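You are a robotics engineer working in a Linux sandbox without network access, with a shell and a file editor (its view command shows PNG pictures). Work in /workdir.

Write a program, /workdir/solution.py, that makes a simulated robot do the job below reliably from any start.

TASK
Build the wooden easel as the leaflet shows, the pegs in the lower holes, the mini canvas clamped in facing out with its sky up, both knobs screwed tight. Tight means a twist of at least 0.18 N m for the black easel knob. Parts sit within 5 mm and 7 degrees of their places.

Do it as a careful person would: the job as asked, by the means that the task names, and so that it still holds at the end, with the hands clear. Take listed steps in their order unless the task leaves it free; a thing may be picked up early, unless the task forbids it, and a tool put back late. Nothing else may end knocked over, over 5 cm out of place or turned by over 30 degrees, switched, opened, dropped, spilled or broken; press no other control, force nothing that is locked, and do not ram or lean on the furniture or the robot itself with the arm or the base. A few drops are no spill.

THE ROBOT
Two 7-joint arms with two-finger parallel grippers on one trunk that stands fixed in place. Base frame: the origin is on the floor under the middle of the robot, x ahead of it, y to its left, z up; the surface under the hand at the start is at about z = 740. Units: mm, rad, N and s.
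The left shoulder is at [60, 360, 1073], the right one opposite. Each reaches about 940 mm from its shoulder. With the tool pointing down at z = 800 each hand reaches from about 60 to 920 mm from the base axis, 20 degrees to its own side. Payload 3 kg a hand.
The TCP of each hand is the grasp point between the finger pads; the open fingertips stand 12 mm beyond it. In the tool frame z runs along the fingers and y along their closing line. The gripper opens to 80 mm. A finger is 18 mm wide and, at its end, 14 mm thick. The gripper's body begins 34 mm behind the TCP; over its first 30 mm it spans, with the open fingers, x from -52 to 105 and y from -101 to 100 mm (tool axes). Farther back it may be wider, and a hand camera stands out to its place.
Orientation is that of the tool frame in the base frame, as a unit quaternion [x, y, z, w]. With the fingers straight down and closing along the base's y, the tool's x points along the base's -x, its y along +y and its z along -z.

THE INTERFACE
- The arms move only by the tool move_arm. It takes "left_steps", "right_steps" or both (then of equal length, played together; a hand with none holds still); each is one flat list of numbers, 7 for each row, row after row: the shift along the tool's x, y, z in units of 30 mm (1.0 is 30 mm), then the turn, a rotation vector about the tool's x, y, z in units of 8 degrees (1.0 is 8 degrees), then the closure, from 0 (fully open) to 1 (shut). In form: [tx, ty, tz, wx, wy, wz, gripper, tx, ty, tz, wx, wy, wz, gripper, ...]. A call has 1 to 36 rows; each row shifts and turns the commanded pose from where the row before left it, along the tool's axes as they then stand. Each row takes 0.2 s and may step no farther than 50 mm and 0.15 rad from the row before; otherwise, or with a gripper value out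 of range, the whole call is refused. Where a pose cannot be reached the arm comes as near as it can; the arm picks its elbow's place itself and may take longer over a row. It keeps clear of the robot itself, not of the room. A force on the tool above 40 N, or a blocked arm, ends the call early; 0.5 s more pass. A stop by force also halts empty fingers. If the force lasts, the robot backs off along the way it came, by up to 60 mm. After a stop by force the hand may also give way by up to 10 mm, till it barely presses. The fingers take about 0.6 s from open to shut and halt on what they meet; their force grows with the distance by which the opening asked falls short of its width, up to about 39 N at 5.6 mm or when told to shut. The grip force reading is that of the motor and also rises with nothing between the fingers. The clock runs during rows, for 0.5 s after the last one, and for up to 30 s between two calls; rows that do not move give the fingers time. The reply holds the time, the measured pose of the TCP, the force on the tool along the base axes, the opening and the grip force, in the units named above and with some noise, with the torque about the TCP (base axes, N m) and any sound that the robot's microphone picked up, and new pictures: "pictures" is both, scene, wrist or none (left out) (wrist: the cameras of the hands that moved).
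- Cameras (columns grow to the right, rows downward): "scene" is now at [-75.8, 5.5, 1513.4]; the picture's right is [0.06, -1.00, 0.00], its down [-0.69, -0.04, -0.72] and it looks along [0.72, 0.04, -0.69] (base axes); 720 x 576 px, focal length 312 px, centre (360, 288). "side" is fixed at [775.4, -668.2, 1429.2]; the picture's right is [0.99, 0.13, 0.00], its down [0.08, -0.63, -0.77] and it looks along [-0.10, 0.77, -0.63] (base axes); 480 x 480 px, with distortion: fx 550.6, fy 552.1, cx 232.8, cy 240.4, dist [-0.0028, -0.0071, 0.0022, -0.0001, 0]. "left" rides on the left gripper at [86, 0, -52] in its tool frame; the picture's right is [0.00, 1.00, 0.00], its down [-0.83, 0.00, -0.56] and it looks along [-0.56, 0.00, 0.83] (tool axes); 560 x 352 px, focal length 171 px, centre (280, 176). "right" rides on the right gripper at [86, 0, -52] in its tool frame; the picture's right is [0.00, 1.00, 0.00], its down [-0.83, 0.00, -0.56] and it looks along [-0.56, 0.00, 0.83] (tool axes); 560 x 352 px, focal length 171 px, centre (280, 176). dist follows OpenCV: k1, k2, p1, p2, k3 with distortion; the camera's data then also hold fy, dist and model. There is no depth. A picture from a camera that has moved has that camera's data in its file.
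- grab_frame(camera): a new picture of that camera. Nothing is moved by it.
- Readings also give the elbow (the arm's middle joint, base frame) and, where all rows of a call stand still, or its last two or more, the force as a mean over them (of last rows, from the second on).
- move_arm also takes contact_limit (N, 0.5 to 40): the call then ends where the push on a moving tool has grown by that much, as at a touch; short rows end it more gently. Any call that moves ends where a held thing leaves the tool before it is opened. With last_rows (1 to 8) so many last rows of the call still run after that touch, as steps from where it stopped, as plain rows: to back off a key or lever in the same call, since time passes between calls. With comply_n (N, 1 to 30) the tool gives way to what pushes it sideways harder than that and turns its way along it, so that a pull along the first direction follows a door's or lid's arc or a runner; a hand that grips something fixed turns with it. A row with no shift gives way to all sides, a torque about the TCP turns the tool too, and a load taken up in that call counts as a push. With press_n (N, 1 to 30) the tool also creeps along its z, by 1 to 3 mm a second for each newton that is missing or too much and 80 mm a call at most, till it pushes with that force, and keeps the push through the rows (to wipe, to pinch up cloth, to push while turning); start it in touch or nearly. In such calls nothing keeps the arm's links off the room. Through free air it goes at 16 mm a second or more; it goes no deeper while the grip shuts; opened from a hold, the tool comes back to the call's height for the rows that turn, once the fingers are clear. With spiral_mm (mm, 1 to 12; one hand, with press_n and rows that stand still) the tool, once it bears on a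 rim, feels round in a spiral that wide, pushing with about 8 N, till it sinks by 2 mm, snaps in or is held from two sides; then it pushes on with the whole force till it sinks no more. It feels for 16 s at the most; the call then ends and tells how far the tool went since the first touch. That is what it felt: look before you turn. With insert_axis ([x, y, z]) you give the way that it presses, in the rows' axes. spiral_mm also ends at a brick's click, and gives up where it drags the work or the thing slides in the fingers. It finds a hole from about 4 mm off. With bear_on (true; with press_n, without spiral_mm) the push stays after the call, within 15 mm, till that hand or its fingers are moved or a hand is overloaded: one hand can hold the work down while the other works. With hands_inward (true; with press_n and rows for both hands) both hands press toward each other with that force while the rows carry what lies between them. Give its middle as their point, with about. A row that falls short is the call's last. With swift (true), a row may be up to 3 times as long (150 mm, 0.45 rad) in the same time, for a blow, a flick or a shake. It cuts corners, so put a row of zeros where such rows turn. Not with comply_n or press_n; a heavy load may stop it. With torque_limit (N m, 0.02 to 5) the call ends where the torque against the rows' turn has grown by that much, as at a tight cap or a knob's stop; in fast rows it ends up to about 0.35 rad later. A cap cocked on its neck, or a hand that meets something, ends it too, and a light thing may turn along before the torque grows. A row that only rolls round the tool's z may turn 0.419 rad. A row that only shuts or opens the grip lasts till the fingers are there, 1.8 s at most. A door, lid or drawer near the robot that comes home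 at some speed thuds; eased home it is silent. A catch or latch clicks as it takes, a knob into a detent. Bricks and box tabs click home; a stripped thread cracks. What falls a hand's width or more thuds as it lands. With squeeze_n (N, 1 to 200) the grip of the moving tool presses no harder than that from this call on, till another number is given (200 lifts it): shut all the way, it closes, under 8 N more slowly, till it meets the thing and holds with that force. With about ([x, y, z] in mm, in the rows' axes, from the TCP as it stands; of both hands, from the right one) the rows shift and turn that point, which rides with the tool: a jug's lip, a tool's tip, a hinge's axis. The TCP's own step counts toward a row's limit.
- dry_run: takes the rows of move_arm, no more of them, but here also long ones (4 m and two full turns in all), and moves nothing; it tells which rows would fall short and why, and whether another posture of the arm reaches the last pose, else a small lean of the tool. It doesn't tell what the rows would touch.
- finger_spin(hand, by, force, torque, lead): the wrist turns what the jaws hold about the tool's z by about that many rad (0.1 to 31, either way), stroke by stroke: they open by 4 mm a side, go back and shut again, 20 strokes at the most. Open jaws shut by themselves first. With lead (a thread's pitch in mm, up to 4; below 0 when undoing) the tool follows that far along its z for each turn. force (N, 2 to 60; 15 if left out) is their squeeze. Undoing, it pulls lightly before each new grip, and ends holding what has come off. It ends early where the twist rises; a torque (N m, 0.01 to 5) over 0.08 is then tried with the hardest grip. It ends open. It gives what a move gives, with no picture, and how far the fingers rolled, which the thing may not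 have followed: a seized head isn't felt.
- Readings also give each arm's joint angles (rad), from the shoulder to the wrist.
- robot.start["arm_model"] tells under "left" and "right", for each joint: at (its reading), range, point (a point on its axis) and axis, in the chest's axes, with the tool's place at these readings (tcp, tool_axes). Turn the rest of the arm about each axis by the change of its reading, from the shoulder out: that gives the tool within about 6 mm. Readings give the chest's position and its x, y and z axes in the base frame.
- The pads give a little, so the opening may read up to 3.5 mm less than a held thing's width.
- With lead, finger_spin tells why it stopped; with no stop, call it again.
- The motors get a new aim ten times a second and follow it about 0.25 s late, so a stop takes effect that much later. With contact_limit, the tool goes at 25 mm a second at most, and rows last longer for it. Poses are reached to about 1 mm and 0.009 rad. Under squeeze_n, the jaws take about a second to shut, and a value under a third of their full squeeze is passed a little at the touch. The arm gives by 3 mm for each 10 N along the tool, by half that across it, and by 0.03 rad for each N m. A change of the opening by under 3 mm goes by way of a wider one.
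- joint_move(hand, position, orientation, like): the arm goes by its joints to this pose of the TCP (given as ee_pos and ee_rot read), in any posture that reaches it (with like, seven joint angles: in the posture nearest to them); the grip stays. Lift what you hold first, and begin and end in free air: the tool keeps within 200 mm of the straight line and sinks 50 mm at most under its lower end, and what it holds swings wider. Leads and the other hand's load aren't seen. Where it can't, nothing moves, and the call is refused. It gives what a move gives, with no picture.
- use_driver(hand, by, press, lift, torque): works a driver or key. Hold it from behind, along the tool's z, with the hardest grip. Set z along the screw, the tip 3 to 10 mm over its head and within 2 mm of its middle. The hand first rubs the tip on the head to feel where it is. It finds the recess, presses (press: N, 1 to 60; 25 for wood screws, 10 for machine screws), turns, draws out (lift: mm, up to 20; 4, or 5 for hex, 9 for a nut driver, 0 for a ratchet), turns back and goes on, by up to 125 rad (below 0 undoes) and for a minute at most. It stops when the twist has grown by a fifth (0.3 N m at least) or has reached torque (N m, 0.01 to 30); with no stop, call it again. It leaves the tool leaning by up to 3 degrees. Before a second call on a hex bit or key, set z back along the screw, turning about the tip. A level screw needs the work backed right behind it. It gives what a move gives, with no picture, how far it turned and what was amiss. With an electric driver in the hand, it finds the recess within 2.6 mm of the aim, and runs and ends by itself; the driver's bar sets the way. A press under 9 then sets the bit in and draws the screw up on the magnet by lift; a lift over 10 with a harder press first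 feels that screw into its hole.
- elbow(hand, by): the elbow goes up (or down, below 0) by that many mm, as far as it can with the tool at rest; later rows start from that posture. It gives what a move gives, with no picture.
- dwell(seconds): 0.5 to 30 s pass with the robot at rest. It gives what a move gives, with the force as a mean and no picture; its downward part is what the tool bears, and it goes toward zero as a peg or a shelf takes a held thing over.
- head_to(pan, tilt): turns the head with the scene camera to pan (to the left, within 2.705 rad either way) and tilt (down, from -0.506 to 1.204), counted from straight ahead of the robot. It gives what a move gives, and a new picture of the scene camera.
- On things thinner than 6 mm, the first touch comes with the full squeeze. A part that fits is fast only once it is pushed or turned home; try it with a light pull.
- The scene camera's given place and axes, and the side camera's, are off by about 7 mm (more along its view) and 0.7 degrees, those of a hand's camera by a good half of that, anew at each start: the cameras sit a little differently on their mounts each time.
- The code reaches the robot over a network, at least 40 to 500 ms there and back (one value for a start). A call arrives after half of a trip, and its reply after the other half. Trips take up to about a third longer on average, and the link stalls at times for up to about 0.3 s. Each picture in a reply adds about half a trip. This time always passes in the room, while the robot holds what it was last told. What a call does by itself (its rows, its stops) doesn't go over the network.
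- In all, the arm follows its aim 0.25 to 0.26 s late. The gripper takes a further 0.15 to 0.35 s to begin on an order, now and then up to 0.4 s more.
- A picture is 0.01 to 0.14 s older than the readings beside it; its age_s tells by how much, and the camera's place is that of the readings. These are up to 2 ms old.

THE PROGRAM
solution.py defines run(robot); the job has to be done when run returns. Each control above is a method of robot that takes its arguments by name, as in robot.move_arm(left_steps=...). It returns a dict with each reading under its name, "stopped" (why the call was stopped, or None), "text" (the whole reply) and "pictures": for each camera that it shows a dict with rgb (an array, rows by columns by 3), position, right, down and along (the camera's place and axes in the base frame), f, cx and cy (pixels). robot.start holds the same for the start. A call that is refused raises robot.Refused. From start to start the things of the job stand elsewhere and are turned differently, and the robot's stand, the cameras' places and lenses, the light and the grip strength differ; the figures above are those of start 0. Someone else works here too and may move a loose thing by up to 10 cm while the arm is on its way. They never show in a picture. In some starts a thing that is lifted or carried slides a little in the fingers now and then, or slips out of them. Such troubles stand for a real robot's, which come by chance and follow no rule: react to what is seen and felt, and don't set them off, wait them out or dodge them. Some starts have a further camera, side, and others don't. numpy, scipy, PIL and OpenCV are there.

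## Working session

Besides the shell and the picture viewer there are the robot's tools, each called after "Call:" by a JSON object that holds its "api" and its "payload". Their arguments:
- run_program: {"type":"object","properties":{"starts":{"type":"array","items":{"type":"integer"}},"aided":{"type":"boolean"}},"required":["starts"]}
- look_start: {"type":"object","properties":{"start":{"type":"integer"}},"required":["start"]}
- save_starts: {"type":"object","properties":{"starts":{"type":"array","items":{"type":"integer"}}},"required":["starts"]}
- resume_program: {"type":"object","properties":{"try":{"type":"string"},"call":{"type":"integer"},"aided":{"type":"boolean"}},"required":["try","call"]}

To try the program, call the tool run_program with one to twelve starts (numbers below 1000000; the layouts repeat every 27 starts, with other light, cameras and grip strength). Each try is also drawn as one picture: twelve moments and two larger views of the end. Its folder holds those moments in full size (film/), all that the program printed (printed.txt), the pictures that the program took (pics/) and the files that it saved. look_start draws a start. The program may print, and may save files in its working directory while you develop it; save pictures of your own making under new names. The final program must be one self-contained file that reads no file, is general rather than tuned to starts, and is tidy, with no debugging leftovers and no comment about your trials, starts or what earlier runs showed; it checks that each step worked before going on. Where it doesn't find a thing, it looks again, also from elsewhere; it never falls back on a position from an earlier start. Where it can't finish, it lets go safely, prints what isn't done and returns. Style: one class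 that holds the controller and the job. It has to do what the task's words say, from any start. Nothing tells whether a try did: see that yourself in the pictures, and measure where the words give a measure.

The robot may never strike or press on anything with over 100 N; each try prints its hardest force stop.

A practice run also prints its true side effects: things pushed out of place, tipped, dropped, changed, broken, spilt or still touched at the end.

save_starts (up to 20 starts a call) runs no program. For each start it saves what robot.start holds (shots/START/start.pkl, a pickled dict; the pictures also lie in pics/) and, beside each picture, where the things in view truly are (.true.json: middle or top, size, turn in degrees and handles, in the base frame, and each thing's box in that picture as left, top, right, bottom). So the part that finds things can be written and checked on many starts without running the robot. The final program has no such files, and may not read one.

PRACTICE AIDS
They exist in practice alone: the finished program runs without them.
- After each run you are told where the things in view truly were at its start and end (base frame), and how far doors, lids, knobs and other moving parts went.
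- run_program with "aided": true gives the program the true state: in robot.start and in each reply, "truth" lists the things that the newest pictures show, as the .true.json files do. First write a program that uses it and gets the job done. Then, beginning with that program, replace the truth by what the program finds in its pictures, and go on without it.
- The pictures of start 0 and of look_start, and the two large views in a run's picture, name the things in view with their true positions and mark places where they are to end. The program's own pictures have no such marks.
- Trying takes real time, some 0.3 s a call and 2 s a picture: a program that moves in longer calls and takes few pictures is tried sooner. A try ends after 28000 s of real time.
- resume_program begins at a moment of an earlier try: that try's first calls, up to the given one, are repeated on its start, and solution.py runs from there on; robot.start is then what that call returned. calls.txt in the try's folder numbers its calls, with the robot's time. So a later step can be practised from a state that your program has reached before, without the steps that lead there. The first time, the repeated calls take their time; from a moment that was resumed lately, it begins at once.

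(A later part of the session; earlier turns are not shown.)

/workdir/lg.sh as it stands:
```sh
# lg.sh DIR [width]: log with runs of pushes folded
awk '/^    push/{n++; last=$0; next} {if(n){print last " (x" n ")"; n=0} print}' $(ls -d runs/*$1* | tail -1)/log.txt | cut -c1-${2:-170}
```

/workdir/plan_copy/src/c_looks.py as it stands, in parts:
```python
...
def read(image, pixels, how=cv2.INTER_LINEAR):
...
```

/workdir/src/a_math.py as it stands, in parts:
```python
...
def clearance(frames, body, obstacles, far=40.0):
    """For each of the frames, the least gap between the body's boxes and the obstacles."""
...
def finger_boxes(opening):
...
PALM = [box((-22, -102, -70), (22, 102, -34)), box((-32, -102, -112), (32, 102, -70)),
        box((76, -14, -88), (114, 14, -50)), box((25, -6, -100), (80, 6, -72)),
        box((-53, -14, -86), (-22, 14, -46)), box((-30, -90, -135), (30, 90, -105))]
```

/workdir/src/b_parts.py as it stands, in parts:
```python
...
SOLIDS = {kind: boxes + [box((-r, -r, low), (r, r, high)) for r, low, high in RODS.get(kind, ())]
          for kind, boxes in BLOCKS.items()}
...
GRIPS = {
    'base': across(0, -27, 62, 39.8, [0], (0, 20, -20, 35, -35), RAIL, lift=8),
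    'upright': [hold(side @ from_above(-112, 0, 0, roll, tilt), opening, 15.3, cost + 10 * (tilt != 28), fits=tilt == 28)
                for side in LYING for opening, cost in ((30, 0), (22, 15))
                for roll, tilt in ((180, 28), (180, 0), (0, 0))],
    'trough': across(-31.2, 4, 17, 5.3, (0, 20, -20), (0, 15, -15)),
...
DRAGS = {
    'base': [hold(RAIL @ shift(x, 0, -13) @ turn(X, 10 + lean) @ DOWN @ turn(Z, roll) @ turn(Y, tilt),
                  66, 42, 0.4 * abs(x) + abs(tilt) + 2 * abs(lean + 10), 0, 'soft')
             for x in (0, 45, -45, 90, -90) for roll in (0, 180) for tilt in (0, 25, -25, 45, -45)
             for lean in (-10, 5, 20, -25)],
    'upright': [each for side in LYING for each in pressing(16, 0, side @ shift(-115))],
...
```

```bash
cd /workdir; cat v/allplan.txt; for r in 162 163 165 166 167 168 169; do echo == $r; sh lg.sh 039_start$r 190 | grep -B3 TROUBLE | head -40; done
```

```text
0 ok cpu 55 t 835 short 0 room 0.20 uprL0>660,640,180 uprL0>660,579,180 pegR0>600,-380,-90 basLs48>610,20,-89 pegR15>660,-360,-90 .. canR0 claL0 croL53 knoR0 knoL47>600,220,-90 knoL0
1 ok cpu 53 t 815 short 0 room 0.03 uprL0>660,579,-180 uprL0>660,520,-180 basL35>610,-10,-90 canR0>630,-420,0 pegR15>630,-220,0 canR0>806,-298,-76 .. canR0 claL0 croL0 ..
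2 ok cpu 69 t 791 short 0 room 0.06 uprL0>660,580,180 pegR15>600,200,180 uprLp0>590,-42,87 uprL0>660,519,180 basL20>610,-40,-89 uprL0 uprL0 troL0 pegR0 pegL0 ledL0 canR0 claL0 croL53 ..
3 ok cpu 42 t 813 short 0 room 0.05 uprL0>660,580,180 uprLp0>630,25,89 uprL0>780,479,0 basL0>609,-10,-90 uprL0 uprL0 troL0 pegL0 pegR0 ledL0 canR0 claL0 croLp20>832,276,91 croL0 ..
4 ok cpu 229 t 845 short 0 room 0.04 uprL25>660,580,180 uprL0>660,520,180 basR20>610,-10,-89 pegR0>720,-240,0 pegR55>570,-380,135 .. canR38 claL0 croLp35>817,253,88 croL0 ..
5 ok cpu 264 t 806 short 0 room 0.05 uprL0>660,580,-180 uprL0>660,519,180 pegR0>570,-420,-90 pegR0>570,-340,0 basL0>610,-10,-90 .. canR0 claL0 croLp20>831,386,-89 croL0 ..
6 ok cpu 158 t 809 short 0 room 0.06 uprL0>660,580,-180 uprL0>660,520,180 pegR0>690,-240,0 basL0>610,-10,-90 pegR0>570,-420,-90 .. canR0 claL0 croL20 ..
7 ok cpu 129 t 865 short 0 room 0.06 uprL0>660,579,-180 uprL10>660,520,-180 basL0>609,-10,-89 canR0>540,-280,-90 pegR45>660,-200,-45 canR0>761,-271,-74 .. canR0 claL0 croLp35>816,282,-100 croL0 ..
8 ok cpu 100 t 793 short 0 room 0.05 uprL0>660,580,-180 uprL0>660,520,-180 basL0>610,-10,-90 pegR15>690,-220,-45 .. canR0 claL0 croL38 ..
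9 ok cpu 147 t 885 short 0 room 0.06 uprL0>660,580,180 uprLp0>614,64,91 uprL0>660,520,180 basR0>610,-10,-89 canR0>630,-440,0 pegR40>600,-240,-135 canR0>852,-265,-84 .. canR0 claL0 croL0 ..
10 ok cpu 46 t 753 short 0 room 0.06 uprL0>660,579,-180 uprL0>660,520,180 basR0>610,-10,-90 .. canR0 claL0 croL20 ..
11 ok cpu 72 t 828 short 0 room 0.06 uprL15>660,580,-180 uprL0>660,520,-180 basL0>610,0,-90 pegR15>570,-400,89 .. canR0 claL0 croLp20>831,343,-78 croL0 ..>570,240,89 knoL0
12 ok cpu 51 t 749 short 0 room 0.02 uprL10>660,580,-180 uprL0>660,520,180 basR20>610,-10,-90 .. canR0 claL0 croLp35>811,290,-124 croL0 ..
13 ok cpu 60 t 768 short 0 room 0.07 uprL0>660,579,-180 uprL0>660,519,180 basR0>609,-10,-90 pegR15>690,-280,0 .. canR0 claL0 croL20 ..
14 ok cpu 79 t 808 short 0 room 0.02 uprL0>660,579,-180 uprL0>660,520,180 basLs30>610,-10,-90 canR0>630,-420,0 pegR45>690,-240,89 canR0>783,-240,-82 .. canR0 claL0 croL38 ..
15 ok cpu 63 t 796 short 0 room 0.05 uprL0>660,580,-180 uprL10>660,520,-180 pegR0>570,-320,0 basLs48>610,-10,-90 .. canR47 claL0 croLp35>832,348,-96 croL0 ..
16 ok cpu 46 t 776 short 0 room 0.02 uprL0>660,579,180 uprLp0>586,31,92 uprL0>660,520,-180 basR0>610,-10,-90 .. canR0 claL0 croLp35>822,402,-115 croL0 ..
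17 ok cpu 71 t 870 short 0 room 0.03 uprL10>720,600,0 pegR0>720,-300,0 uprLp0>615,194,92 uprL0>720,660,0 basL20>650,40,-89 .. canR67 claL0 croLp50>810,471,-102 croL0 knoR0 knoL43>660,240,-90 knoL0
18 ok cpu 50 t 800 short 0 room 0.06 uprL0>660,579,-180 uprL10>660,520,180 pegR0>690,-400,-90 basR0>610,-10,-90 .. canR20 claL0 croLp20>830,389,89 croL0 ..
19 ok cpu 41 t 749 short 0 room 0.03 uprL0>660,580,-180 uprL0>660,519,180 basR0>610,-10,-90 uprL0 uprL0 troL0 pegL0 pegR0 ledL0 canR0 claL0 croLp35>816,422,68 croL0 ..
20 ok cpu 60 t 835 short 0 room 0.03 uprL0>660,580,-180 uprL0>660,520,180 pegR0>690,-360,0 basL35>610,-10,-90 pegR15>570,-220,45 uprL0 uprL0 troL0 pegR0 pegL0 ledL0 canR0 claL0 croLp20>801,268,-89 croL0 ..
21 ok cpu 43 t 795 short 0 room 0.05 uprL0>660,640,-180 uprL0>660,579,-180 basR35>610,0,-89 uprL0 uprL0 troL0 pegL0 pegR0 ledL0 canR0 claL0 croLp20>832,333,-89 croL0 knoR0 knoL51>600,300,180 knoL0
22 ok cpu 82 t 851 short 0 room 0.09 uprL0>660,660,89 uprL0>600,660,89 pegL0>570,-220,0 basL20>610,10,-90 pegL40>600,220,-45 uprL0 uprL0 troL0 pegL0 pegL0 ledL0 canR0 claL0 croLp80>832,358,-65 croL0 knoR0 knoL47>600,220,-90 knoL0
23 ok cpu 42 t 772 short 0 room 0.09 uprL0>660,580,180 uprL0>660,520,-180 basR20>610,-10,-90 .. canR0 claL0 croLp35>821,244,69 croL0 ..
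24 ok cpu 29 t 741 short 0 room 0.02 uprL0>660,579,180 uprL0>660,520,180 basL35>610,-10,-89 .. canR0 claL0 croL20 ..
25 ok cpu 31 t 759 short 0 room 0.07 uprL0>660,580,180 uprL0>660,520,180 basR35>610,-10,-89 .. canR20 claL0 croLp20>822,359,-92 croL0 ..
26 ok cpu 49 t 840 short 0 room 0.06 uprL0>660,580,-180 uprL10>660,520,180 pegL0>690,440,0 basL35>610,-10,-89 pegR40>570,180,0 uprL0 uprLp0>660,580,180 uprL0 troL0 pegL0 pegL0 ledL0 canR0 claL0 croLp35>812,223,-88 croL0 ..
== 162
   stray c523 n39 left -0.8,0.8,0.9,2.2,-0.3,0.4,-1.4 -0.9,0.9,1.0,2.2,-0.5,0.4,-1.3
    push 2.0,-0.9,48.4>-8: 4.1,0.4,-0.1 F0.2,0.3,-1.4 (x1)
  confirm v90 m0.00 d- NONE
TROUBLE c528 the knob is not where it was @ fit_part>put_aside>relocate>set_down>confirm>confirm
== 163
  confirm v18 m0.86 d3.4,0.0 e-0.1,0.1,0.0 y-4.9 t90/90
TAKE c82 t177 base left firm35 >610,-10,-89
  confirm v19 m0.54 d0.9,0.5 e1.0,0.1,-0.1 y0.1 t0/0
TROUBLE c87 the hand meets something on its way to the base @ set_base>relocate>take>take
--
   bas 0.84 0.2,-0.1/0.4 tro 0.90 -0.1,1.3/0.6 led 0.85 1.0,0.7/0.1 cla 0.88 0.3,0.7/0.0 can 0.83 -0.6,0.4/0.1 sta 0.87 -0.4,-0.0/0.1 kno 0.88 -1.0,-0.0 kno 0.83 -0.7,0.0 blo 0.88 -0.6,0.1/0
TAKE c134 t264 base left firm35 >610,-10,-90
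  confirm v32 m0.56 d1.6,0.1 e1.8,-0.2,-0.1 y-0.3 t0/0
TROUBLE c139 the hand meets something on its way to the base @ set_base>relocate>take>take
--
   bas 0.84 0.1,-0.0/0.4 tro 0.90 -0.1,1.4/0.5 led 0.89 0.9,1.0/0.2 cla 0.90 0.3,0.9/0.0 can 0.88 -0.6,0.1/0.1 sta 0.85 -0.4,0.0/0.1 kno 0.85 -1.1,0.2 kno 0.87 -0.8,0.2 blo 0.93 -0.8,0.2/0.1
TAKE c187 t358 base left firm35 >610,-10,-89
  confirm v45 m0.75 d1.5,0.9 e0.8,-1.3,-0.1 y0.5 t0/0
TROUBLE c192 the hand meets something on its way to the base @ set_base>relocate>take>take
--
   bas 0.84 -0.2,-0.3/0.4 tro 0.91 -0.4,1.1/0.6 led 0.89 0.7,1.0/0.1 cla 0.92 -0.1,0.8/0.1 can 0.86 -0.6,0.4/0.2 sta 0.88 -0.5,-0.1/0.2 kno 0.85 -1.1,0.2 kno 0.82 -1.0,0.3 blo 0.95 -0.9,0.2/
TAKE c238 t447 base left firm35 >610,-10,-89
  confirm v58 m0.72 d1.4,0.2 e1.1,0.4,-0.1 y-0.2 t0/0
TROUBLE c243 the hand meets something on its way to the base @ set_base>relocate>take>take
--
   bas 0.85 0.2,0.0/0.5 tro 0.90 0.1,1.7/0.6 led 0.87 1.0,1.0/0.2 cla 0.88 0.4,1.0/0.0 can 0.76 -0.5,0.2/0.1 sta 0.87 -0.5,-0.2/0.2 kno 0.84 -0.9,0.0 kno 0.84 -0.7,0.1 blo 0.90 -0.7,0.3/0.1 
TAKE c290 t543 base left firm35 >610,-10,-89
  confirm v71 m0.60 d1.2,0.1 e1.3,-0.2,-0.1 y-0.4 t0/0
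TROUBLE c295 the hand meets something on its way to the base @ set_base>relocate>take>take
== 165
  confirm v48 m0.42 d2.5,0.0 e1.3,-0.7,-0.0 t0
  held w13.2 f24 -0.4,0.0,0.2|0.0,0.0,0.0
  inspect v50 m9.0,1.4 base d1.0,0.0 e0.8,0.3,-0.1 y0.1 t0/0 peg d-0.6,-0.2,0.8 e-1.4,0.2,-0.2 t80 lean 0.1,-0.2 -0.2,-0.2
TROUBLE c260 the peg does not lie in the fingers as it should @ fit_part>take_aim
== 166
  held w15.5 f33 -0.3,0.0,-1.2|0.0,0.2,0.0
   ! c55 stopped in row 11 (left hand): the held thing left the tool; the commanded pose is now the measured one []
   stray c55 n62 left -0.8,0.8,0.5,1.8,-0.6,0.7,-3.1 -1.7,-0.7,2.0,1.6,0.7,1.3,1.7
TROUBLE c55 the upright slipped out of the fingers @ set_base>clear_site><genexpr>>put_aside>relocate>carry>travel>go>go>drive>drive
--
  confirm v35 m0.93 d2.1,0.1 e-1.0,0.7,0.0 y-0.1 t90/90
TAKE c157 t340 base right firm20 >610,-10,-89
  confirm v36 m0.00 d- NONE
TROUBLE c160 the base is not where it was @ set_base>relocate>take>take>confirm>confirm
--
  confirm v50 m0.74 d1.2,0.1 e1.1,-0.4,-0.1 y-0.4 t0/0
  held w46.8 f5 0.7,1.0,0.4|0.1,0.0,-0.1
  confirm v51 m0.00 d- NONE
TROUBLE c216 the base is not where it was @ set_base>relocate>set_down>confirm>confirm
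--
  held w12.8 f33 -0.1,0.0,-0.3|0.0,-0.0,0.0
   ! c403 stopped in row 18 (right hand): the held thing left the tool; the commanded pose is now the measured one ['heard: thud']
   stray c403 n45 right 0.4,0.5,0.3,2.3,-2.4,1.3,-0.3 0.2,0.4,0.3,1.5,-0.6,1.3,-0.2
TROUBLE c403 the peg slipped out of the fingers @ fit_part>carry>travel>go>go>drive>drive
--
  inspect v103 m9.2,6.8 base d0.6,0.1 e-0.1,-0.5,-0.1 y0.0 t0/0 peg d0.3,0.2,-0.3 e1.4,-0.5,-3.2 t80 lean -0.1,0.2 -0.2,0.3
    push -0.6,-0.5,17.8>-5: -0.6,-0.7,-2.5 F-1.0,-0.2,0.4 (x6)
  inspect v105 m9.1,5.1 base d0.6,0.3 e0.3,-1.0,-0.1 y0.3 t0/0 peg d0.3,0.0,0.9 e-0.3,-0.8,-0.2 t84 lean -3.7,0.6 -0.6,1.0
TROUBLE c557 the peg is not to be seen @ fit_part
== 167
   bas 0.80 0.4,-0.8/0.5 tro 0.87 0.4,-0.1/0.3 led 0.89 0.5,-0.3/0.3 cla 0.89 0.2,0.4/0.0 can 0.86 -0.3,-1.5/0.3 sta 0.83 0.0,-1.5/0.2 kno 0.78 -0.3,-1.4 kno 0.78 -0.2,-1.4 blo 0.88 -0.1,-1.
TAKE c44 t76 upright left firm0 >660,580,179
  confirm v13 m0.00 d- NONE
TROUBLE c47 the upright is not where it was @ set_base>clear_site><genexpr>>put_aside>relocate>take>take>confirm>confirm
--
  confirm v26 m0.91 d1.5,0.1 e-0.3,0.7,0.0 y1.0 t90/90
  confirm v27 m0.85 d0.6,0.0 e0.4,1.2,0.0 y-23.0 t90/90
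   ! c102 stopped in row 6 (left hand): the held thing left the tool; the commanded pose is now the measured one []
TROUBLE c102 the upright slipped out of the fingers @ set_base>clear_site><genexpr>>put_aside>relocate>take>take>line>drive>drive
--
    push -0.5,1.3,9.8>-5: 0.1,1.0,7.9 F-0.4,0.4,0.8 (x4)
  inspect v108 m8.2,6.0 base d0.4,0.0 e0.9,-0.5,-0.1 y0.6 t0/0 clamp d1.2,-0.0,-3.4 e1.2,0.0,5.3 y1.0 t10/11 lean 0.2,1.0 -0.6,0.3
    push -0.3,0.9,5.0>-5: 0.1,0.6,3.8 F0.5,1.0,11.5 (x4)
TROUBLE c588 the clamp does not go in @ fit_part
--
  held w22.9 f36 0.4,0.0,-0.2|0.0,-0.2,0.0
   ! c686 stopped in row 30 (left hand): the held thing left the tool; the commanded pose is now the measured one ['heard: thud']
   stray c686 n43 left 0.1,0.8,0.8,1.1,-0.5,1.6,-0.8 -0.3,0.3,0.7,1.7,-0.1,1.3,0.3
TROUBLE c686 the crown slipped out of the fingers @ fit_part>carry>travel>go>go>drive>drive
== 168
   bas 0.84 -0.0,0.0/0.3 tro 0.91 -0.5,0.7/0.0 led 0.90 0.1,0.5/0.3 cla 0.94 0.3,0.9/0.1 can 0.90 0.6,-0.5/0.1 sta 0.86 0.2,-0.6/0.1 kno 0.86 -0.0,-0.7 kno 0.84 0.9,-0.9 blo 0.93 0.0,-1.3/0.
TAKE c44 t70 upright left firm0 >660,580,179
  confirm v13 m0.00 d- NONE
TROUBLE c47 the upright is not where it was @ set_base>clear_site><genexpr>>put_aside>relocate>take>take>confirm>confirm
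--
  inspect v72 m8.6,6.6 base d1.0,0.0 e0.1,1.5,-0.1 y0.4 t0/0 ledge d-0.4,0.6,-1.3 e-0.2,0.8,-0.6 y0.3 t10/10 lean 0.1,0.9 0.3,-0.2
TAKE c412 t814 canvas right firm0 
  confirm v73 m0.32 d- NONE
TROUBLE c415 the canvas is not where it was @ fit_part>take>take>confirm>confirm
== 169
  confirm v28 m0.66 d0.8,0.0 e-1.5,-1.4,-0.5 y0.3 t0/0
  held w15.4 f45 -0.6,0.0,-0.1|0.0,0.1,0.0
    push -0.2,1.4,45.1>-8: -0.9,1.3,22.0 F0.2,0.1,1.1 (x1)
TROUBLE c162 the canvas does not reach the table @ gather_pegs>reach_past_canvas>relocate>set_down
```

```bash
cd /workdir; for r in 162 168 ; do echo == $r; sh lg.sh 039_start$r 190 | tail -24; done; grep -h "press_pegs" runs/039_start168/moves.txt | grep -v "approach\|rest\|withdraw"
```

```text
== 162
  confirm v101 m0.67 d1.2,0.0 e-0.5,1.2,0.0 t0
  held w27.3 f25 0.0,0.0,-0.3|0.0,0.3,0.0
  inspect v103 m7.2,7.3 base d0.8,0.2 e0.9,-1.0,-0.1 y-0.5 t0/0 knob d0.2,0.0,0.1 e-0.1,0.6,0.4 t10 lean 0.5,0.1 -0.1,-0.1
    push -0.0,-0.6,15.5>6: -0.2,0.8,6.2 F0.3,0.1,0.9 (x1)
   ! c594 the twist at the wrist rose to the torque asked for []
  inspect v105 m8.3,7.0 base d1.4,0.0 e-0.1,0.3,-0.1 y0.5 t0/0 knob d-1.8,-0.5,0.5 e0.5,1.2,0.6 t10 lean -1.1,-0.7 -0.4,-0.8
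  inspect v107 m8.5 base d0.3,0.1 e-0.3,0.6,-0.1 y0.4 t0/0 lean -1.4,0.4 -0.4,-1.3
  inspect v109 m9.1 base d1.1,0.2 e-0.3,-0.5,-0.1 y0.6 t0/0 lean -0.8,-1.2 0.0,0.2
  inspect v111 m8.9 base d0.0,0.1 e-0.3,-0.5,-0.1 y0.7 t0/0 lean -0.3,-1.1 0.5,0.3
  inspect v113 m8.9 base d0.7,0.1 e-0.1,-1.2,-0.1 y0.6 t0/0 lean 1.7,1.2 0.3,-0.1
  inspect v115 m8.9 base d1.8,0.2 e-1.0,0.4,-0.1 y0.4 t0/0 lean -0.9,-0.2 0.0,-0.0
  inspect v117 m8.0 base d1.6,0.0 e0.4,-0.3,-0.1 y0.4 t0/0 lean 2.7,0.6 -0.6,0.2
   final trough -0.8,0.7,-1.0 1.0 m0.45 e1.3,0.5,-1.0 y0.3 t9/9
   final ledge -0.8,-1.1,-0.9 0.1 m0.77 e-0.4,0.6,0.1 y0.4 t10/10
   final clamp -0.2,-0.0,0.2 0.5 m0.53 e1.6,0.2,0.9 y0.2 t10/10
   final canvas 4.3,1.2,-0.1 0.3 m0.67 e0.3,-1.5,1.0 y0.6 t10/10
   final knob -1.2,-0.2,0.1 0.0 m0.06 e2.2,0.3,0.1 t10
   final knob -0.9,-0.5,0.2 0.0 m0.19 e1.2,1.0,0.2 t10
   final upright -0.2,-0.0,0.0 0.7 m0.00 e1.5,-2.5,-0.2 y-0.8 t10/10
   final upright 0.0,-0.0,0.0 0.2 m0.00 e1.5,0.2,-0.1 y0.4 t10/10
   final crown -0.1,-0.4,0.4 0.3 m0.32 e1.9,0.1,0.6 y-0.4 t10/10
   final peg -0.1,0.0,1.0 1.0 m0.31 e0.4,-1.3,-0.6 t84
   final peg 0.2,0.2,-0.7 2.6 m0.53 e2.3,0.3,-0.2 t85
END t1579 cpu113 11
== 168
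  confirm v115 m0.71 d0.5,0.1 e-0.7,-0.4,0.0 t0
  held w27.5 f28 0.3,0.0,0.1|0.0,0.1,0.0
  inspect v117 m8.5,7.2 base d0.8,0.2 e0.1,-0.5,-0.1 y0.3 t0/0 knob d0.2,0.0,0.8 e0.1,-0.4,0.6 t9 lean 0.7,-0.4 -0.9,-0.1
    push -0.2,-0.1,15.5>6: -0.3,0.2,6.7 F0.0,-0.9,0.1 (x1)
   ! c642 the twist at the wrist rose to the torque asked for []
  inspect v119 m8.5,7.5 base d1.2,0.3 e-0.4,-1.6,-0.1 y0.6 t0/0 knob d0.9,-2.7,0.2 e0.7,-0.9,0.6 t9 lean 0.0,-0.0 0.5,-1.0
  inspect v121 m8.3 base d2.4,0.1 e-1.6,0.5,-0.1 y0.8 t0/0 lean -0.5,-0.7 -0.9,-1.9
  inspect v123 m8.8 base d0.8,0.3 e-1.7,-0.3,-0.1 y0.5 t0/0 lean -0.5,-0.9 0.0,-0.6
  inspect v125 m8.2 base d1.2,0.0 e-2.3,0.7,-0.1 y0.5 t0/0 lean 0.3,-1.1 3.1,2.9
  inspect v127 m8.4 base d3.0,0.1 e-0.6,-1.8,-0.1 y0.6 t0/0 lean -0.2,-0.3 0.5,-0.7
  inspect v129 m9.3 base d2.0,0.2 e-1.3,0.0,-0.1 y0.4 t0/0 lean -0.3,-0.1 0.0,0.0
  inspect v131 m7.6 base d1.1,0.3 e-0.2,0.1,-0.1 y0.1 t0/0 lean 2.5,0.8 -1.3,0.1
   final trough -0.6,1.1,-0.8 1.2 m0.51 e1.0,0.8,-0.9 y0.0 t9/9
   final ledge -0.8,-1.0,-0.9 0.2 m0.49 e-0.9,0.8,0.1 y0.1 t10/10
   final clamp -0.1,-0.1,0.6 0.5 m0.65 e1.9,0.6,1.3 y0.3 t10/10
   final canvas -0.5,0.8,-0.2 0.3 m0.72 e0.1,0.2,0.9 y-0.0 t10/10
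   final knob -0.5,-0.9,0.2 0.0 m0.25 e0.5,-0.2,0.3 t9
   final knob -0.4,0.0,0.0 0.0 m0.00 e2.4,0.7,-0.0 t9
   final upright -0.2,-0.1,0.0 0.7 m0.00 e0.6,-1.7,-0.2 y-1.0 t10/9
   final upright 0.1,-0.0,0.0 0.3 m0.00 e1.2,1.3,-0.1 y1.1 t10/9
   final crown -0.5,0.5,0.3 0.0 m0.21 e2.2,-0.2,-0.6 y-1.0 t10/9
   final peg -0.1,0.1,2.1 1.4 m0.32 e1.3,-1.0,-0.5 t85
   final peg 0.1,0.2,-1.1 2.0 m0.26 e6.4,0.3,-1.1 t85
END t1693 cpu131 11
581 1262.5 l 664.7,-8.3,1033.4 F -0.5,-0.7,-0.2 T 0.2,0.1,0.0 w0.2  press_pegs
582 1264.9 l 663.0,-8.2,1023.5 F 1.0,-0.7,1.3 T -0.2,-0.1,0.0 w0.2 STOP press_pegs
583 1266.9 l 662.7,-8.3,1023.4 F 1.4,0.6,15.4 T 1.4,0.4,0.3 w0.2  att>press_pegs
591 1281.4 r 568.9,-68.5,833.7 F -0.5,0.4,-0.7 T 0.2,0.2,-0.1 w0.0  press_pegs
592 1285.1 r 583.4,-67.5,830.6 F 0.2,-0.1,-0.8 T -0.1,-0.1,-0.3 w0.0 STOP press_pegs
602 1296.5 r 570.6,52.9,834.2 F 0.1,1.0,-0.5 T 0.2,-0.3,-0.5 w0.0  press_pegs
603 1300.6 r 588.7,53.7,832.4 F -0.6,-0.5,0.8 T -0.1,-0.1,0.3 w0.0 STOP press_pegs
656 1559.0 l 662.6,-7.3,1032.6 F 0.0,0.6,0.8 T 0.2,-0.4,-0.1 w0.0  press_pegs
657 1561.5 l 661.4,-7.3,1023.8 F 0.0,-0.4,-0.3 T 0.0,-0.1,-0.2 w0.0 STOP press_pegs
658 1563.4 l 662.4,-7.4,1023.5 F 1.8,0.7,15.0 T 1.2,-0.6,-0.9 w0.0  att>press_pegs
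666 1576.9 r 567.2,-67.3,833.4 F 0.1,-0.3,0.5 T -0.1,0.4,-0.1 w0.0  press_pegs
667 1580.8 r 583.1,-67.5,830.2 F -1.1,0.4,-0.9 T 0.6,0.1,0.1 w0.0 STOP press_pegs
677 1591.9 r 568.6,53.4,833.6 F 0.3,-0.3,0.6 T 0.1,-0.1,0.2 w0.0  press_pegs
678 1595.7 r 583.4,54.4,831.0 F -0.9,0.1,0.1 T -0.1,0.1,-0.3 w0.0 STOP press_pegs
```

```bash
cd /workdir; sed -n '83,92p' runs/039_start163/moves.txt | cut -c1-120; grep -n "take" runs/039_start163/moves.txt | tail -8 | cut -c1-120; for r in 162 164 165 167 169; do echo == $r;  grep -h "press_pegs\|centre_canvas" runs/039_start$r/moves.txt | grep -v "approach\|rest\|withdraw" | tail -8 | cut -c1-100; done; cat t_view.py t_zoom.py
```

```text
105 219.1 l 791.8,418.9,950.9 F 0.0,-0.7,0.0 T -0.3,-0.2,0.4 w79.7  survey>go>go
107 222.6 l 677.9,476.6,964.0 F 0.3,-0.1,-0.3 T -0.2,0.3,0.3 w79.7  survey>go>go
108 224.0 l 640.9,493.8,962.4 F -0.1,1.0,-0.6 T 0.1,0.2,0.0 w79.7  survey>go>go
110 228.3 l 475.1,444.8,1068.3 F -0.6,0.0,-0.8 T -0.5,-0.3,-0.2 w79.7  rest>go>go
111 229.7 l 431.3,429.0,1068.7 F 0.3,0.1,0.5 T -0.1,0.1,0.2 w79.7  rest>go>go
112 231.3 l 429.7,429.5,1069.6 F -0.5,-0.3,0.2 T -0.1,-0.1,-0.1 w79.7  att>survey>survey>rest
113 233.2 r 560.3,-332.7,1070.1 F 0.4,0.7,-0.2 T 0.6,0.1,-0.1 w79.9  survey>go>go
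114 234.5 r 589.0,-314.8,1007.0 F -0.4,-0.1,0.3 T -0.1,0.0,0.0 w79.9  survey>go>go
116 236.9 r 579.3,-108.6,1005.2 F 0.7,0.2,0.0 T -0.2,0.0,-0.1 w79.9  survey>go>go
117 238.4 r 578.8,-43.9,996.1 F 0.8,-0.6,-0.4 T 0.3,0.1,0.3 w79.9  survey>go>go
106:137 275.7 l 793.7,6.6,809.5 F -0.6,-1.1,-0.7 T -0.1,-0.2,0.2 w61.6  take>take
107:138 277.8 l 795.2,-2.9,797.1 F -1.0,1.2,1.1 T 0.5,0.2,-0.2 w61.6 STOP take>take
146:190 368.5 l 791.8,4.9,813.3 F 0.3,0.1,-0.4 T -0.1,-0.2,-0.3 w61.4  take>take
147:191 370.6 l 791.1,-3.9,798.6 F 0.1,1.6,0.0 T 0.2,0.1,-0.1 w61.4 STOP take>take
184:241 457.1 l 792.4,5.9,812.4 F 0.5,-0.7,0.1 T 0.0,-0.1,-0.1 w61.6  take>take
185:242 459.1 l 792.6,-4.2,799.6 F 0.6,0.7,-0.1 T 0.4,0.1,0.4 w61.6 STOP take>take
223:293 553.8 l 790.6,6.0,811.2 F 0.0,1.0,-0.3 T 0.3,0.1,0.3 w61.5  take>take
224:294 556.1 l 791.8,-3.1,795.5 F -0.2,1.1,0.7 T 0.8,-0.1,-0.1 w61.5 STOP take>take
== 162
609 1445.2 l 663.6,21.7,1023.4 F -0.5,1.5,0.3 T -0.4,0.2,0.5 w0.0 STOP press_pegs
610 1447.1 l 663.6,21.6,1023.2 F 1.7,1.7,15.3 T 0.6,1.4,-0.1 w0.0  att>press_pegs
618 1461.0 r 572.7,-40.8,830.6 F -0.5,-0.3,-0.9 T -0.1,-0.4,-0.3 w0.0  press_pegs
619 1464.9 r 588.6,-41.6,829.2 F -2.1,0.8,2.1 T 0.1,-0.5,0.4 w0.0 STOP press_pegs
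629 1475.5 r 571.3,81.4,834.0 F 0.2,0.6,-0.3 T 0.1,0.0,0.2 w0.0  press_pegs
630 1479.8 r 588.2,81.5,831.6 F -1.6,-0.2,1.3 T -0.1,-0.3,0.0 w0.0 STOP press_pegs
646 1515.8 r 625.4,-83.4,907.6 F 0.3,-0.4,-0.2 T 0.3,0.2,0.0 w0.0  centre_canvas
658 1537.5 l 622.6,118.4,909.1 F 0.2,-0.2,-0.3 T -0.1,0.3,0.0 w0.0  centre_canvas
== 164
532 1227.0 l 667.3,-42.8,1024.7 F -0.1,-0.6,0.5 T -0.1,0.0,0.1 w0.3 STOP press_pegs
533 1228.7 l 669.7,-42.9,1024.1 F 0.5,0.0,15.3 T 0.0,1.1,0.1 w0.3  att>press_pegs
541 1241.5 r 569.5,-102.8,833.1 F -0.6,-0.1,0.3 T -0.2,-0.4,0.1 w0.0  press_pegs
542 1245.3 r 586.6,-103.4,831.0 F -2.2,-0.4,1.5 T 0.3,-0.5,0.1 w0.0 STOP press_pegs
552 1254.7 r 570.0,16.5,832.7 F -0.9,-1.0,1.0 T -0.4,0.1,0.1 w0.0  press_pegs
553 1258.5 r 586.9,16.2,830.2 F -1.4,1.0,1.1 T -0.3,0.1,0.4 w0.0 STOP press_pegs
570 1294.3 r 624.2,-146.2,907.9 F -0.9,0.4,0.3 T -0.1,-0.5,0.2 w0.0  centre_canvas
582 1314.5 l 623.4,58.9,907.6 F 0.6,-0.6,0.8 T 0.4,0.1,0.2 w0.3  centre_canvas
== 165
582 1432.0 l 661.9,-8.9,1023.4 F 0.2,0.5,1.0 T 0.1,0.3,0.1 w0.0 STOP press_pegs
583 1433.9 l 661.5,-8.9,1023.3 F 1.1,1.0,14.2 T 0.3,1.1,0.3 w0.0  att>press_pegs
591 1448.1 r 568.7,-69.4,833.2 F -0.2,0.4,-1.0 T -0.2,-0.2,0.0 w0.0  press_pegs
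592 1452.1 r 586.4,-69.0,831.1 F -1.5,0.0,1.5 T 0.2,-0.1,0.1 w0.0 STOP press_pegs
602 1463.5 r 568.8,50.0,832.6 F -0.2,0.8,-0.1 T 0.0,0.0,0.1 w0.0  press_pegs
603 1467.7 r 586.2,50.0,830.1 F -2.1,0.2,1.7 T 0.0,0.1,-0.1 w0.0 STOP press_pegs
620 1505.8 r 623.2,-111.4,908.2 F 0.1,-1.0,0.4 T 0.0,-0.2,0.0 w0.0  centre_canvas
632 1528.9 l 622.9,91.9,907.8 F -0.2,-0.8,-0.6 T 0.1,0.2,0.2 w0.0  centre_canvas
== 167
888 2092.6 l 659.4,-11.6,1023.6 F 0.8,-0.3,1.3 T 0.4,0.0,0.0 w0.2 STOP press_pegs
889 2094.6 l 659.8,-11.5,1023.3 F 2.0,-0.6,14.7 T 1.3,-0.8,-0.4 w0.2  att>press_pegs
897 2109.9 r 566.1,-66.6,833.6 F -0.7,0.6,-0.5 T 0.3,-0.4,-0.3 w0.1  press_pegs
898 2114.2 r 584.7,-66.3,831.1 F -3.4,0.4,3.2 T 0.2,-0.4,-0.1 w0.1 STOP press_pegs
908 2126.2 r 567.9,50.1,830.5 F -0.1,0.0,0.2 T -0.5,0.1,0.0 w0.1  press_pegs
909 2130.6 r 584.3,50.2,827.5 F -1.1,-0.6,-0.4 T 0.2,0.1,0.0 w0.1 STOP press_pegs
925 2169.3 r 619.9,-112.4,908.0 F -0.1,0.5,1.0 T -0.3,0.1,0.0 w0.1  centre_canvas
937 2193.3 l 623.1,89.5,907.2 F 0.2,0.9,-0.3 T 0.1,0.0,0.2 w0.2  centre_canvas
== 169
618 1540.4 l 662.2,-9.3,1023.5 F -0.3,1.6,0.2 T 0.1,0.4,-0.1 w0.1 STOP press_pegs
619 1542.5 l 661.8,-9.3,1023.4 F 2.1,0.1,14.2 T 1.5,0.4,-0.7 w0.1  att>press_pegs
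627 1556.2 r 568.9,-71.0,833.5 F -0.4,0.0,0.5 T -0.2,0.1,-0.1 w0.1  press_pegs
628 1559.9 r 584.3,-69.7,831.4 F -1.1,-0.7,-0.1 T 0.2,0.1,-0.2 w0.1 STOP press_pegs
638 1571.2 r 568.6,50.4,832.6 F -0.2,-0.4,0.2 T 0.0,0.0,0.2 w0.1  press_pegs
639 1575.3 r 586.2,49.4,829.8 F -1.2,-0.1,1.2 T 0.2,-0.3,0.1 w0.1 STOP press_pegs
655 1611.7 r 624.6,-112.7,907.7 F -0.2,-0.8,0.5 T 0.1,0.3,0.2 w0.1  centre_canvas
667 1634.4 l 622.8,90.7,907.5 F 0.5,-0.1,0.1 T 0.7,0.1,-0.2 w0.1  centre_canvas
exec(open('load.py').read())
def load_view(run,n):
    hand,d,st=pickle.load(open(glob.glob('runs/%03d_*/view%03d.pkl'%(run,n))[0] if isinstance(run,int) else '%s/view%03d.pkl'%(run,n),'rb'))
    d=dict(d); d['rgb']=cv2.imdecode(d['rgb'],-1)
    s=Easel.__new__(Easel); s.__dict__=st; s.base=s.parts[0]
    return s,s.view_of(hand,d),hand
if __name__=='__main__':
    ims=[]
    for a in sys.argv[2:]:
        s,v,h=load_view(int(sys.argv[1]) if sys.argv[1].isdigit() else sys.argv[1],int(a)); im=overlay(s,v,k=1.5); cv2.putText(im,a,(4,14),0,0.5,(0,0,255)); ims.append(im)
    sheet(ims,2 if len(ims)>1 else 1)
__name__='x'
exec(open('t_view.py').read())
VERBOSE=True; ims=[]
for a in sys.argv[1:]:
    r,n,kind,*z=a.split(':'); s,v,h=load_view(sorted(glob.glob('runs/*_start'+r))[-1] if '_' not in r else 'runs/'+r,int(n))
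    p=min([p for p in s.known() if p.kind.startswith(kind)],key=lambda p:np.linalg.norm((p.pose@bulk(p.kind)[0])[:3,3]-s.tool[h][:3,3]))
    f=s.sliding([p],2.5,1.5) if s.held[h] is not p and p.seat is None else s.freedom([p],p.pose,(1.5,1.5,1.5),(.5,.5,.5)); s.fit([v],[f],scan=[f]); print(a,end=''); print('   -> %.2f'%s.support([v],p))
    tr=s.traces([v],[p]); miss,height=nearest_edge(*s.measure(tr,[],2)[:2]); U=s.project(v,apply(p.pose,tr[0].points))
    x,y,k=map(float,z[0].split(',')) if z else (280,176,1.25)
    M=np.array([[k,0,350-k*x],[0,k,220-k*y]]); im=cv2.warpAffine(v.image[...,::-1].astype(np.uint8),M,(700,440),flags=cv2.INTER_CUBIC)
    for u,m,hh in zip(U,miss,height): cv2.circle(im,tuple(np.round(M@(*u,1)).astype(int).tolist()),1,(0,255,0) if abs(m)<1 and hh>.06 else (0,0,255) if hh>.06 else (255,0,255),-1)
    ims.append(im)
sheet(ims,2 if len(ims)>1 else 1)
```

View /workdir/runs/039_start163/film.png

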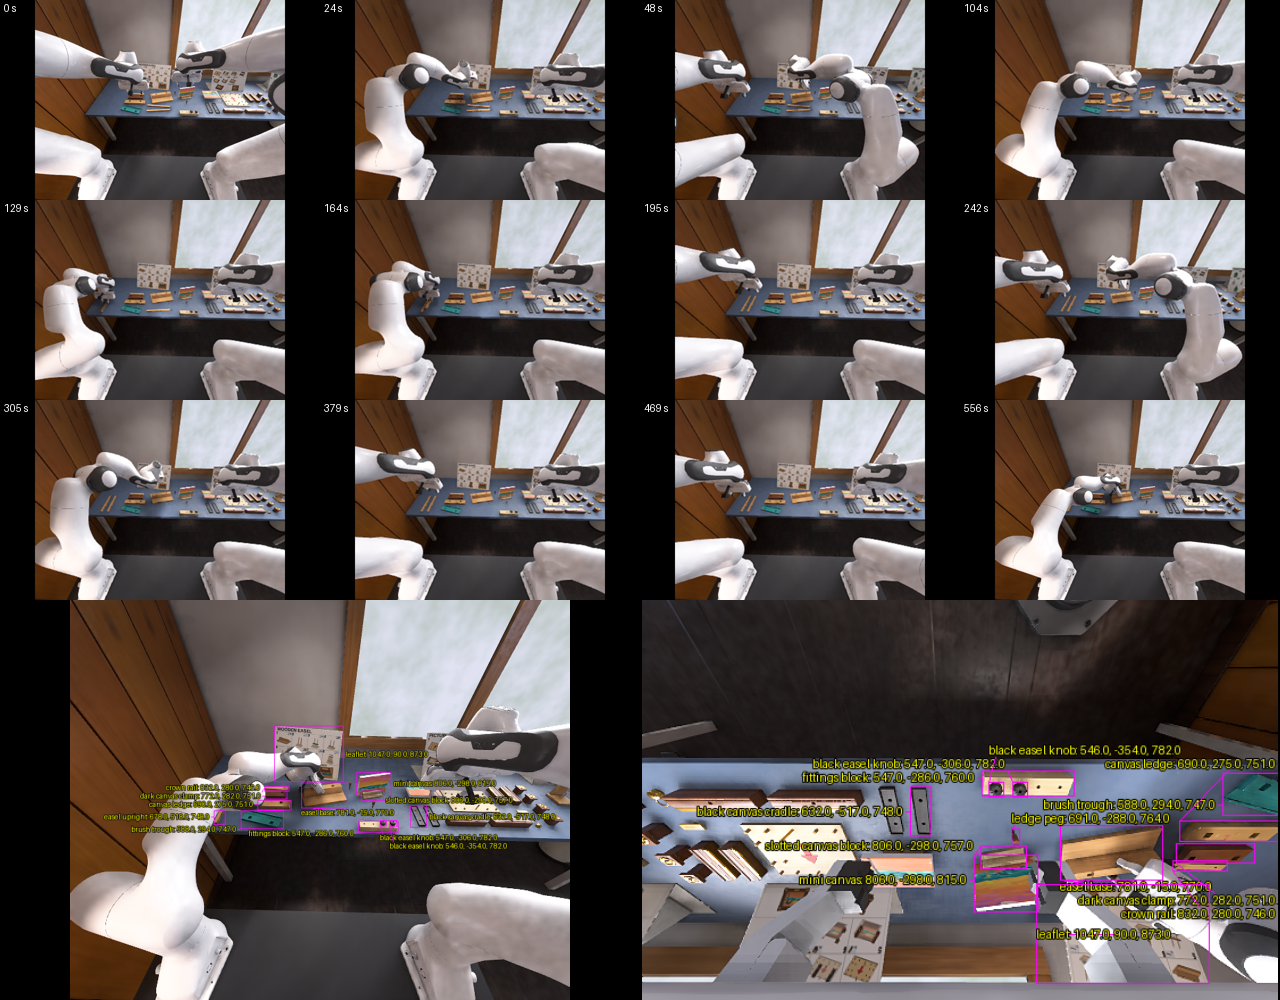

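```bash
cd /workdir; export OMP_NUM_THREADS=1 OPENBLAS_NUM_THREADS=1; grep -B4 -A2 "^658 " runs/039_start162/moves.txt | cut -c1-120;  grep -B4 -A2 "^937 " runs/039_start167/moves.txt | cut -c1-120; cat > t_x.py <<'E'
exec(open('load.py').read())
for name,G in (('grip',GRIPS),('drag',DRAGS)):
  for k,gs in G.items():
    c=np.array([clearance(g.pose,PALM,SOLIDS[k])[0] for g in gs]); f=np.array([clearance(g.pose,finger_boxes(g.opening),SOLIDS[k])[0] for g in gs])
    print(name,k,len(gs),(c<2).sum(),[(int(g.cost),round(float(x))) for g,x in zip(gs,c) if x<3][:24],'fingers',f.min().round(1))
E
python t_x.py; python t_zoom.py 162:90:knob 168:73:canvas 166:36:base 166:51:base
```

```text
652 1528.8 l 623.6,166.1,906.8 F -0.2,-0.4,-0.3 T -0.2,-0.1,-0.3 w0.0  travel>go>go
655 1530.5 l 622.7,166.5,908.0 F -0.3,0.6,0.7 T 0.0,-0.3,0.0 w0.0  approach>settle
656 1531.3 l 621.5,167.3,907.8 F -0.3,0.7,-0.1 T -0.1,-0.2,0.0 w0.0  approach>settle
657 1532.2 l 623.3,165.9,907.9 F 0.2,0.6,0.3 T 0.0,0.0,-0.3 w0.0  approach>settle
658 1537.5 l 622.6,118.4,909.1 F 0.2,-0.2,-0.3 T -0.1,0.3,0.0 w0.0  centre_canvas
659 1539.1 l 623.9,139.2,908.1 F -1.1,-0.4,0.0 T -0.2,-0.1,-0.2 w0.0  centre_canvas>withdraw
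660 1540.2 l 621.8,163.5,909.4 F -0.4,-0.6,0.0 T 0.1,0.2,-0.3 w0.0  centre_canvas>withdraw
931 2183.3 l 621.3,140.1,906.5 F -0.2,-0.1,0.4 T 0.1,0.2,-0.1 w0.2  travel>go>go
934 2185.8 l 623.1,135.3,909.2 F 1.3,0.1,0.1 T -0.2,-0.3,-0.1 w0.2  approach>settle
935 2186.8 l 623.1,135.3,908.3 F -0.5,-0.8,-0.1 T 0.1,-0.1,0.2 w0.2  approach>settle
936 2187.8 l 623.0,135.3,908.3 F 0.2,-0.6,-0.3 T -0.3,0.0,-0.2 w0.2  approach>settle
937 2193.3 l 623.1,89.5,907.2 F 0.2,0.9,-0.3 T 0.1,0.0,0.2 w0.2  centre_canvas
938 2194.9 l 623.9,108.0,907.3 F -0.1,-0.4,0.2 T 0.1,0.0,0.0 w0.2  centre_canvas>withdraw
939 2196.1 l 624.7,132.4,907.9 F 0.3,-0.8,-0.5 T 0.1,0.1,0.0 w0.2  centre_canvas>withdraw
grip base 10 6 [(20, 2), (35, -3), (35, -19), (20, 2), (35, -3), (35, -19)] fingers 7.4
grip upright 24 0 [] fingers 3.0
grip trough 18 0 [] fingers 1.4
grip ledge 18 0 [] fingers 1.4
grip clamp 30 2 [(42, -2), (42, -2)] fingers 5.5
grip crown 30 2 [(53, -12), (53, -12)] fingers 7.0
grip canvas 54 16 [(35, 2), (50, -15), (50, -2), (35, 2), (50, -15), (50, -2), (53, -21), (68, -2), (68, -22), (68, -15), (68, 1), (68, -15), (68, 1), (53, -21), (68, -2), (68, -22)] fingers 9.0
grip peg 10 0 [] fingers 6.0
grip knob 25 0 [] fingers 6.6
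drag base 200 98 [(55, 2), (85, -2), (55, 2), (25, -8), (55, -12), (85, -15), (55, -12), (45, -18), (75, -21), (105, -24), (75, -21), (45, -21), (75, -21), (105, -21), (75, -21), (55, 2), (85, -2), (55, 2), (25, -8), (55, -12), (85, -15), (55, -12), (45, -18), (75, -21)] fingers -5.7
drag upright 56 0 [] fingers -0.0
drag trough 42 0 [] fingers -0.0
drag ledge 42 0 [] fingers -0.0
drag clamp 42 0 [] fingers -0.0
drag crown 42 0 [] fingers -0.0
162:90:knob       knob [603.7 219.9 740. ] -90 [ 59. 100.  86.] 0.87 119
   -> 0.46
168:73:canvas       canvas [ 794.4 -311.3  752. ] -103 [ 98. 100.  34.] 0.86 334
   -> 0.32
166:36:base       base [760.6   7.2 740. ] -97 [ 65. 100.  21.] 0.25 1041
   -> 0.15
166:51:base       base [606.4  -5.8 740. ] -90 [ 83. 100.  24.] 0.16 645
   -> 0.15
```

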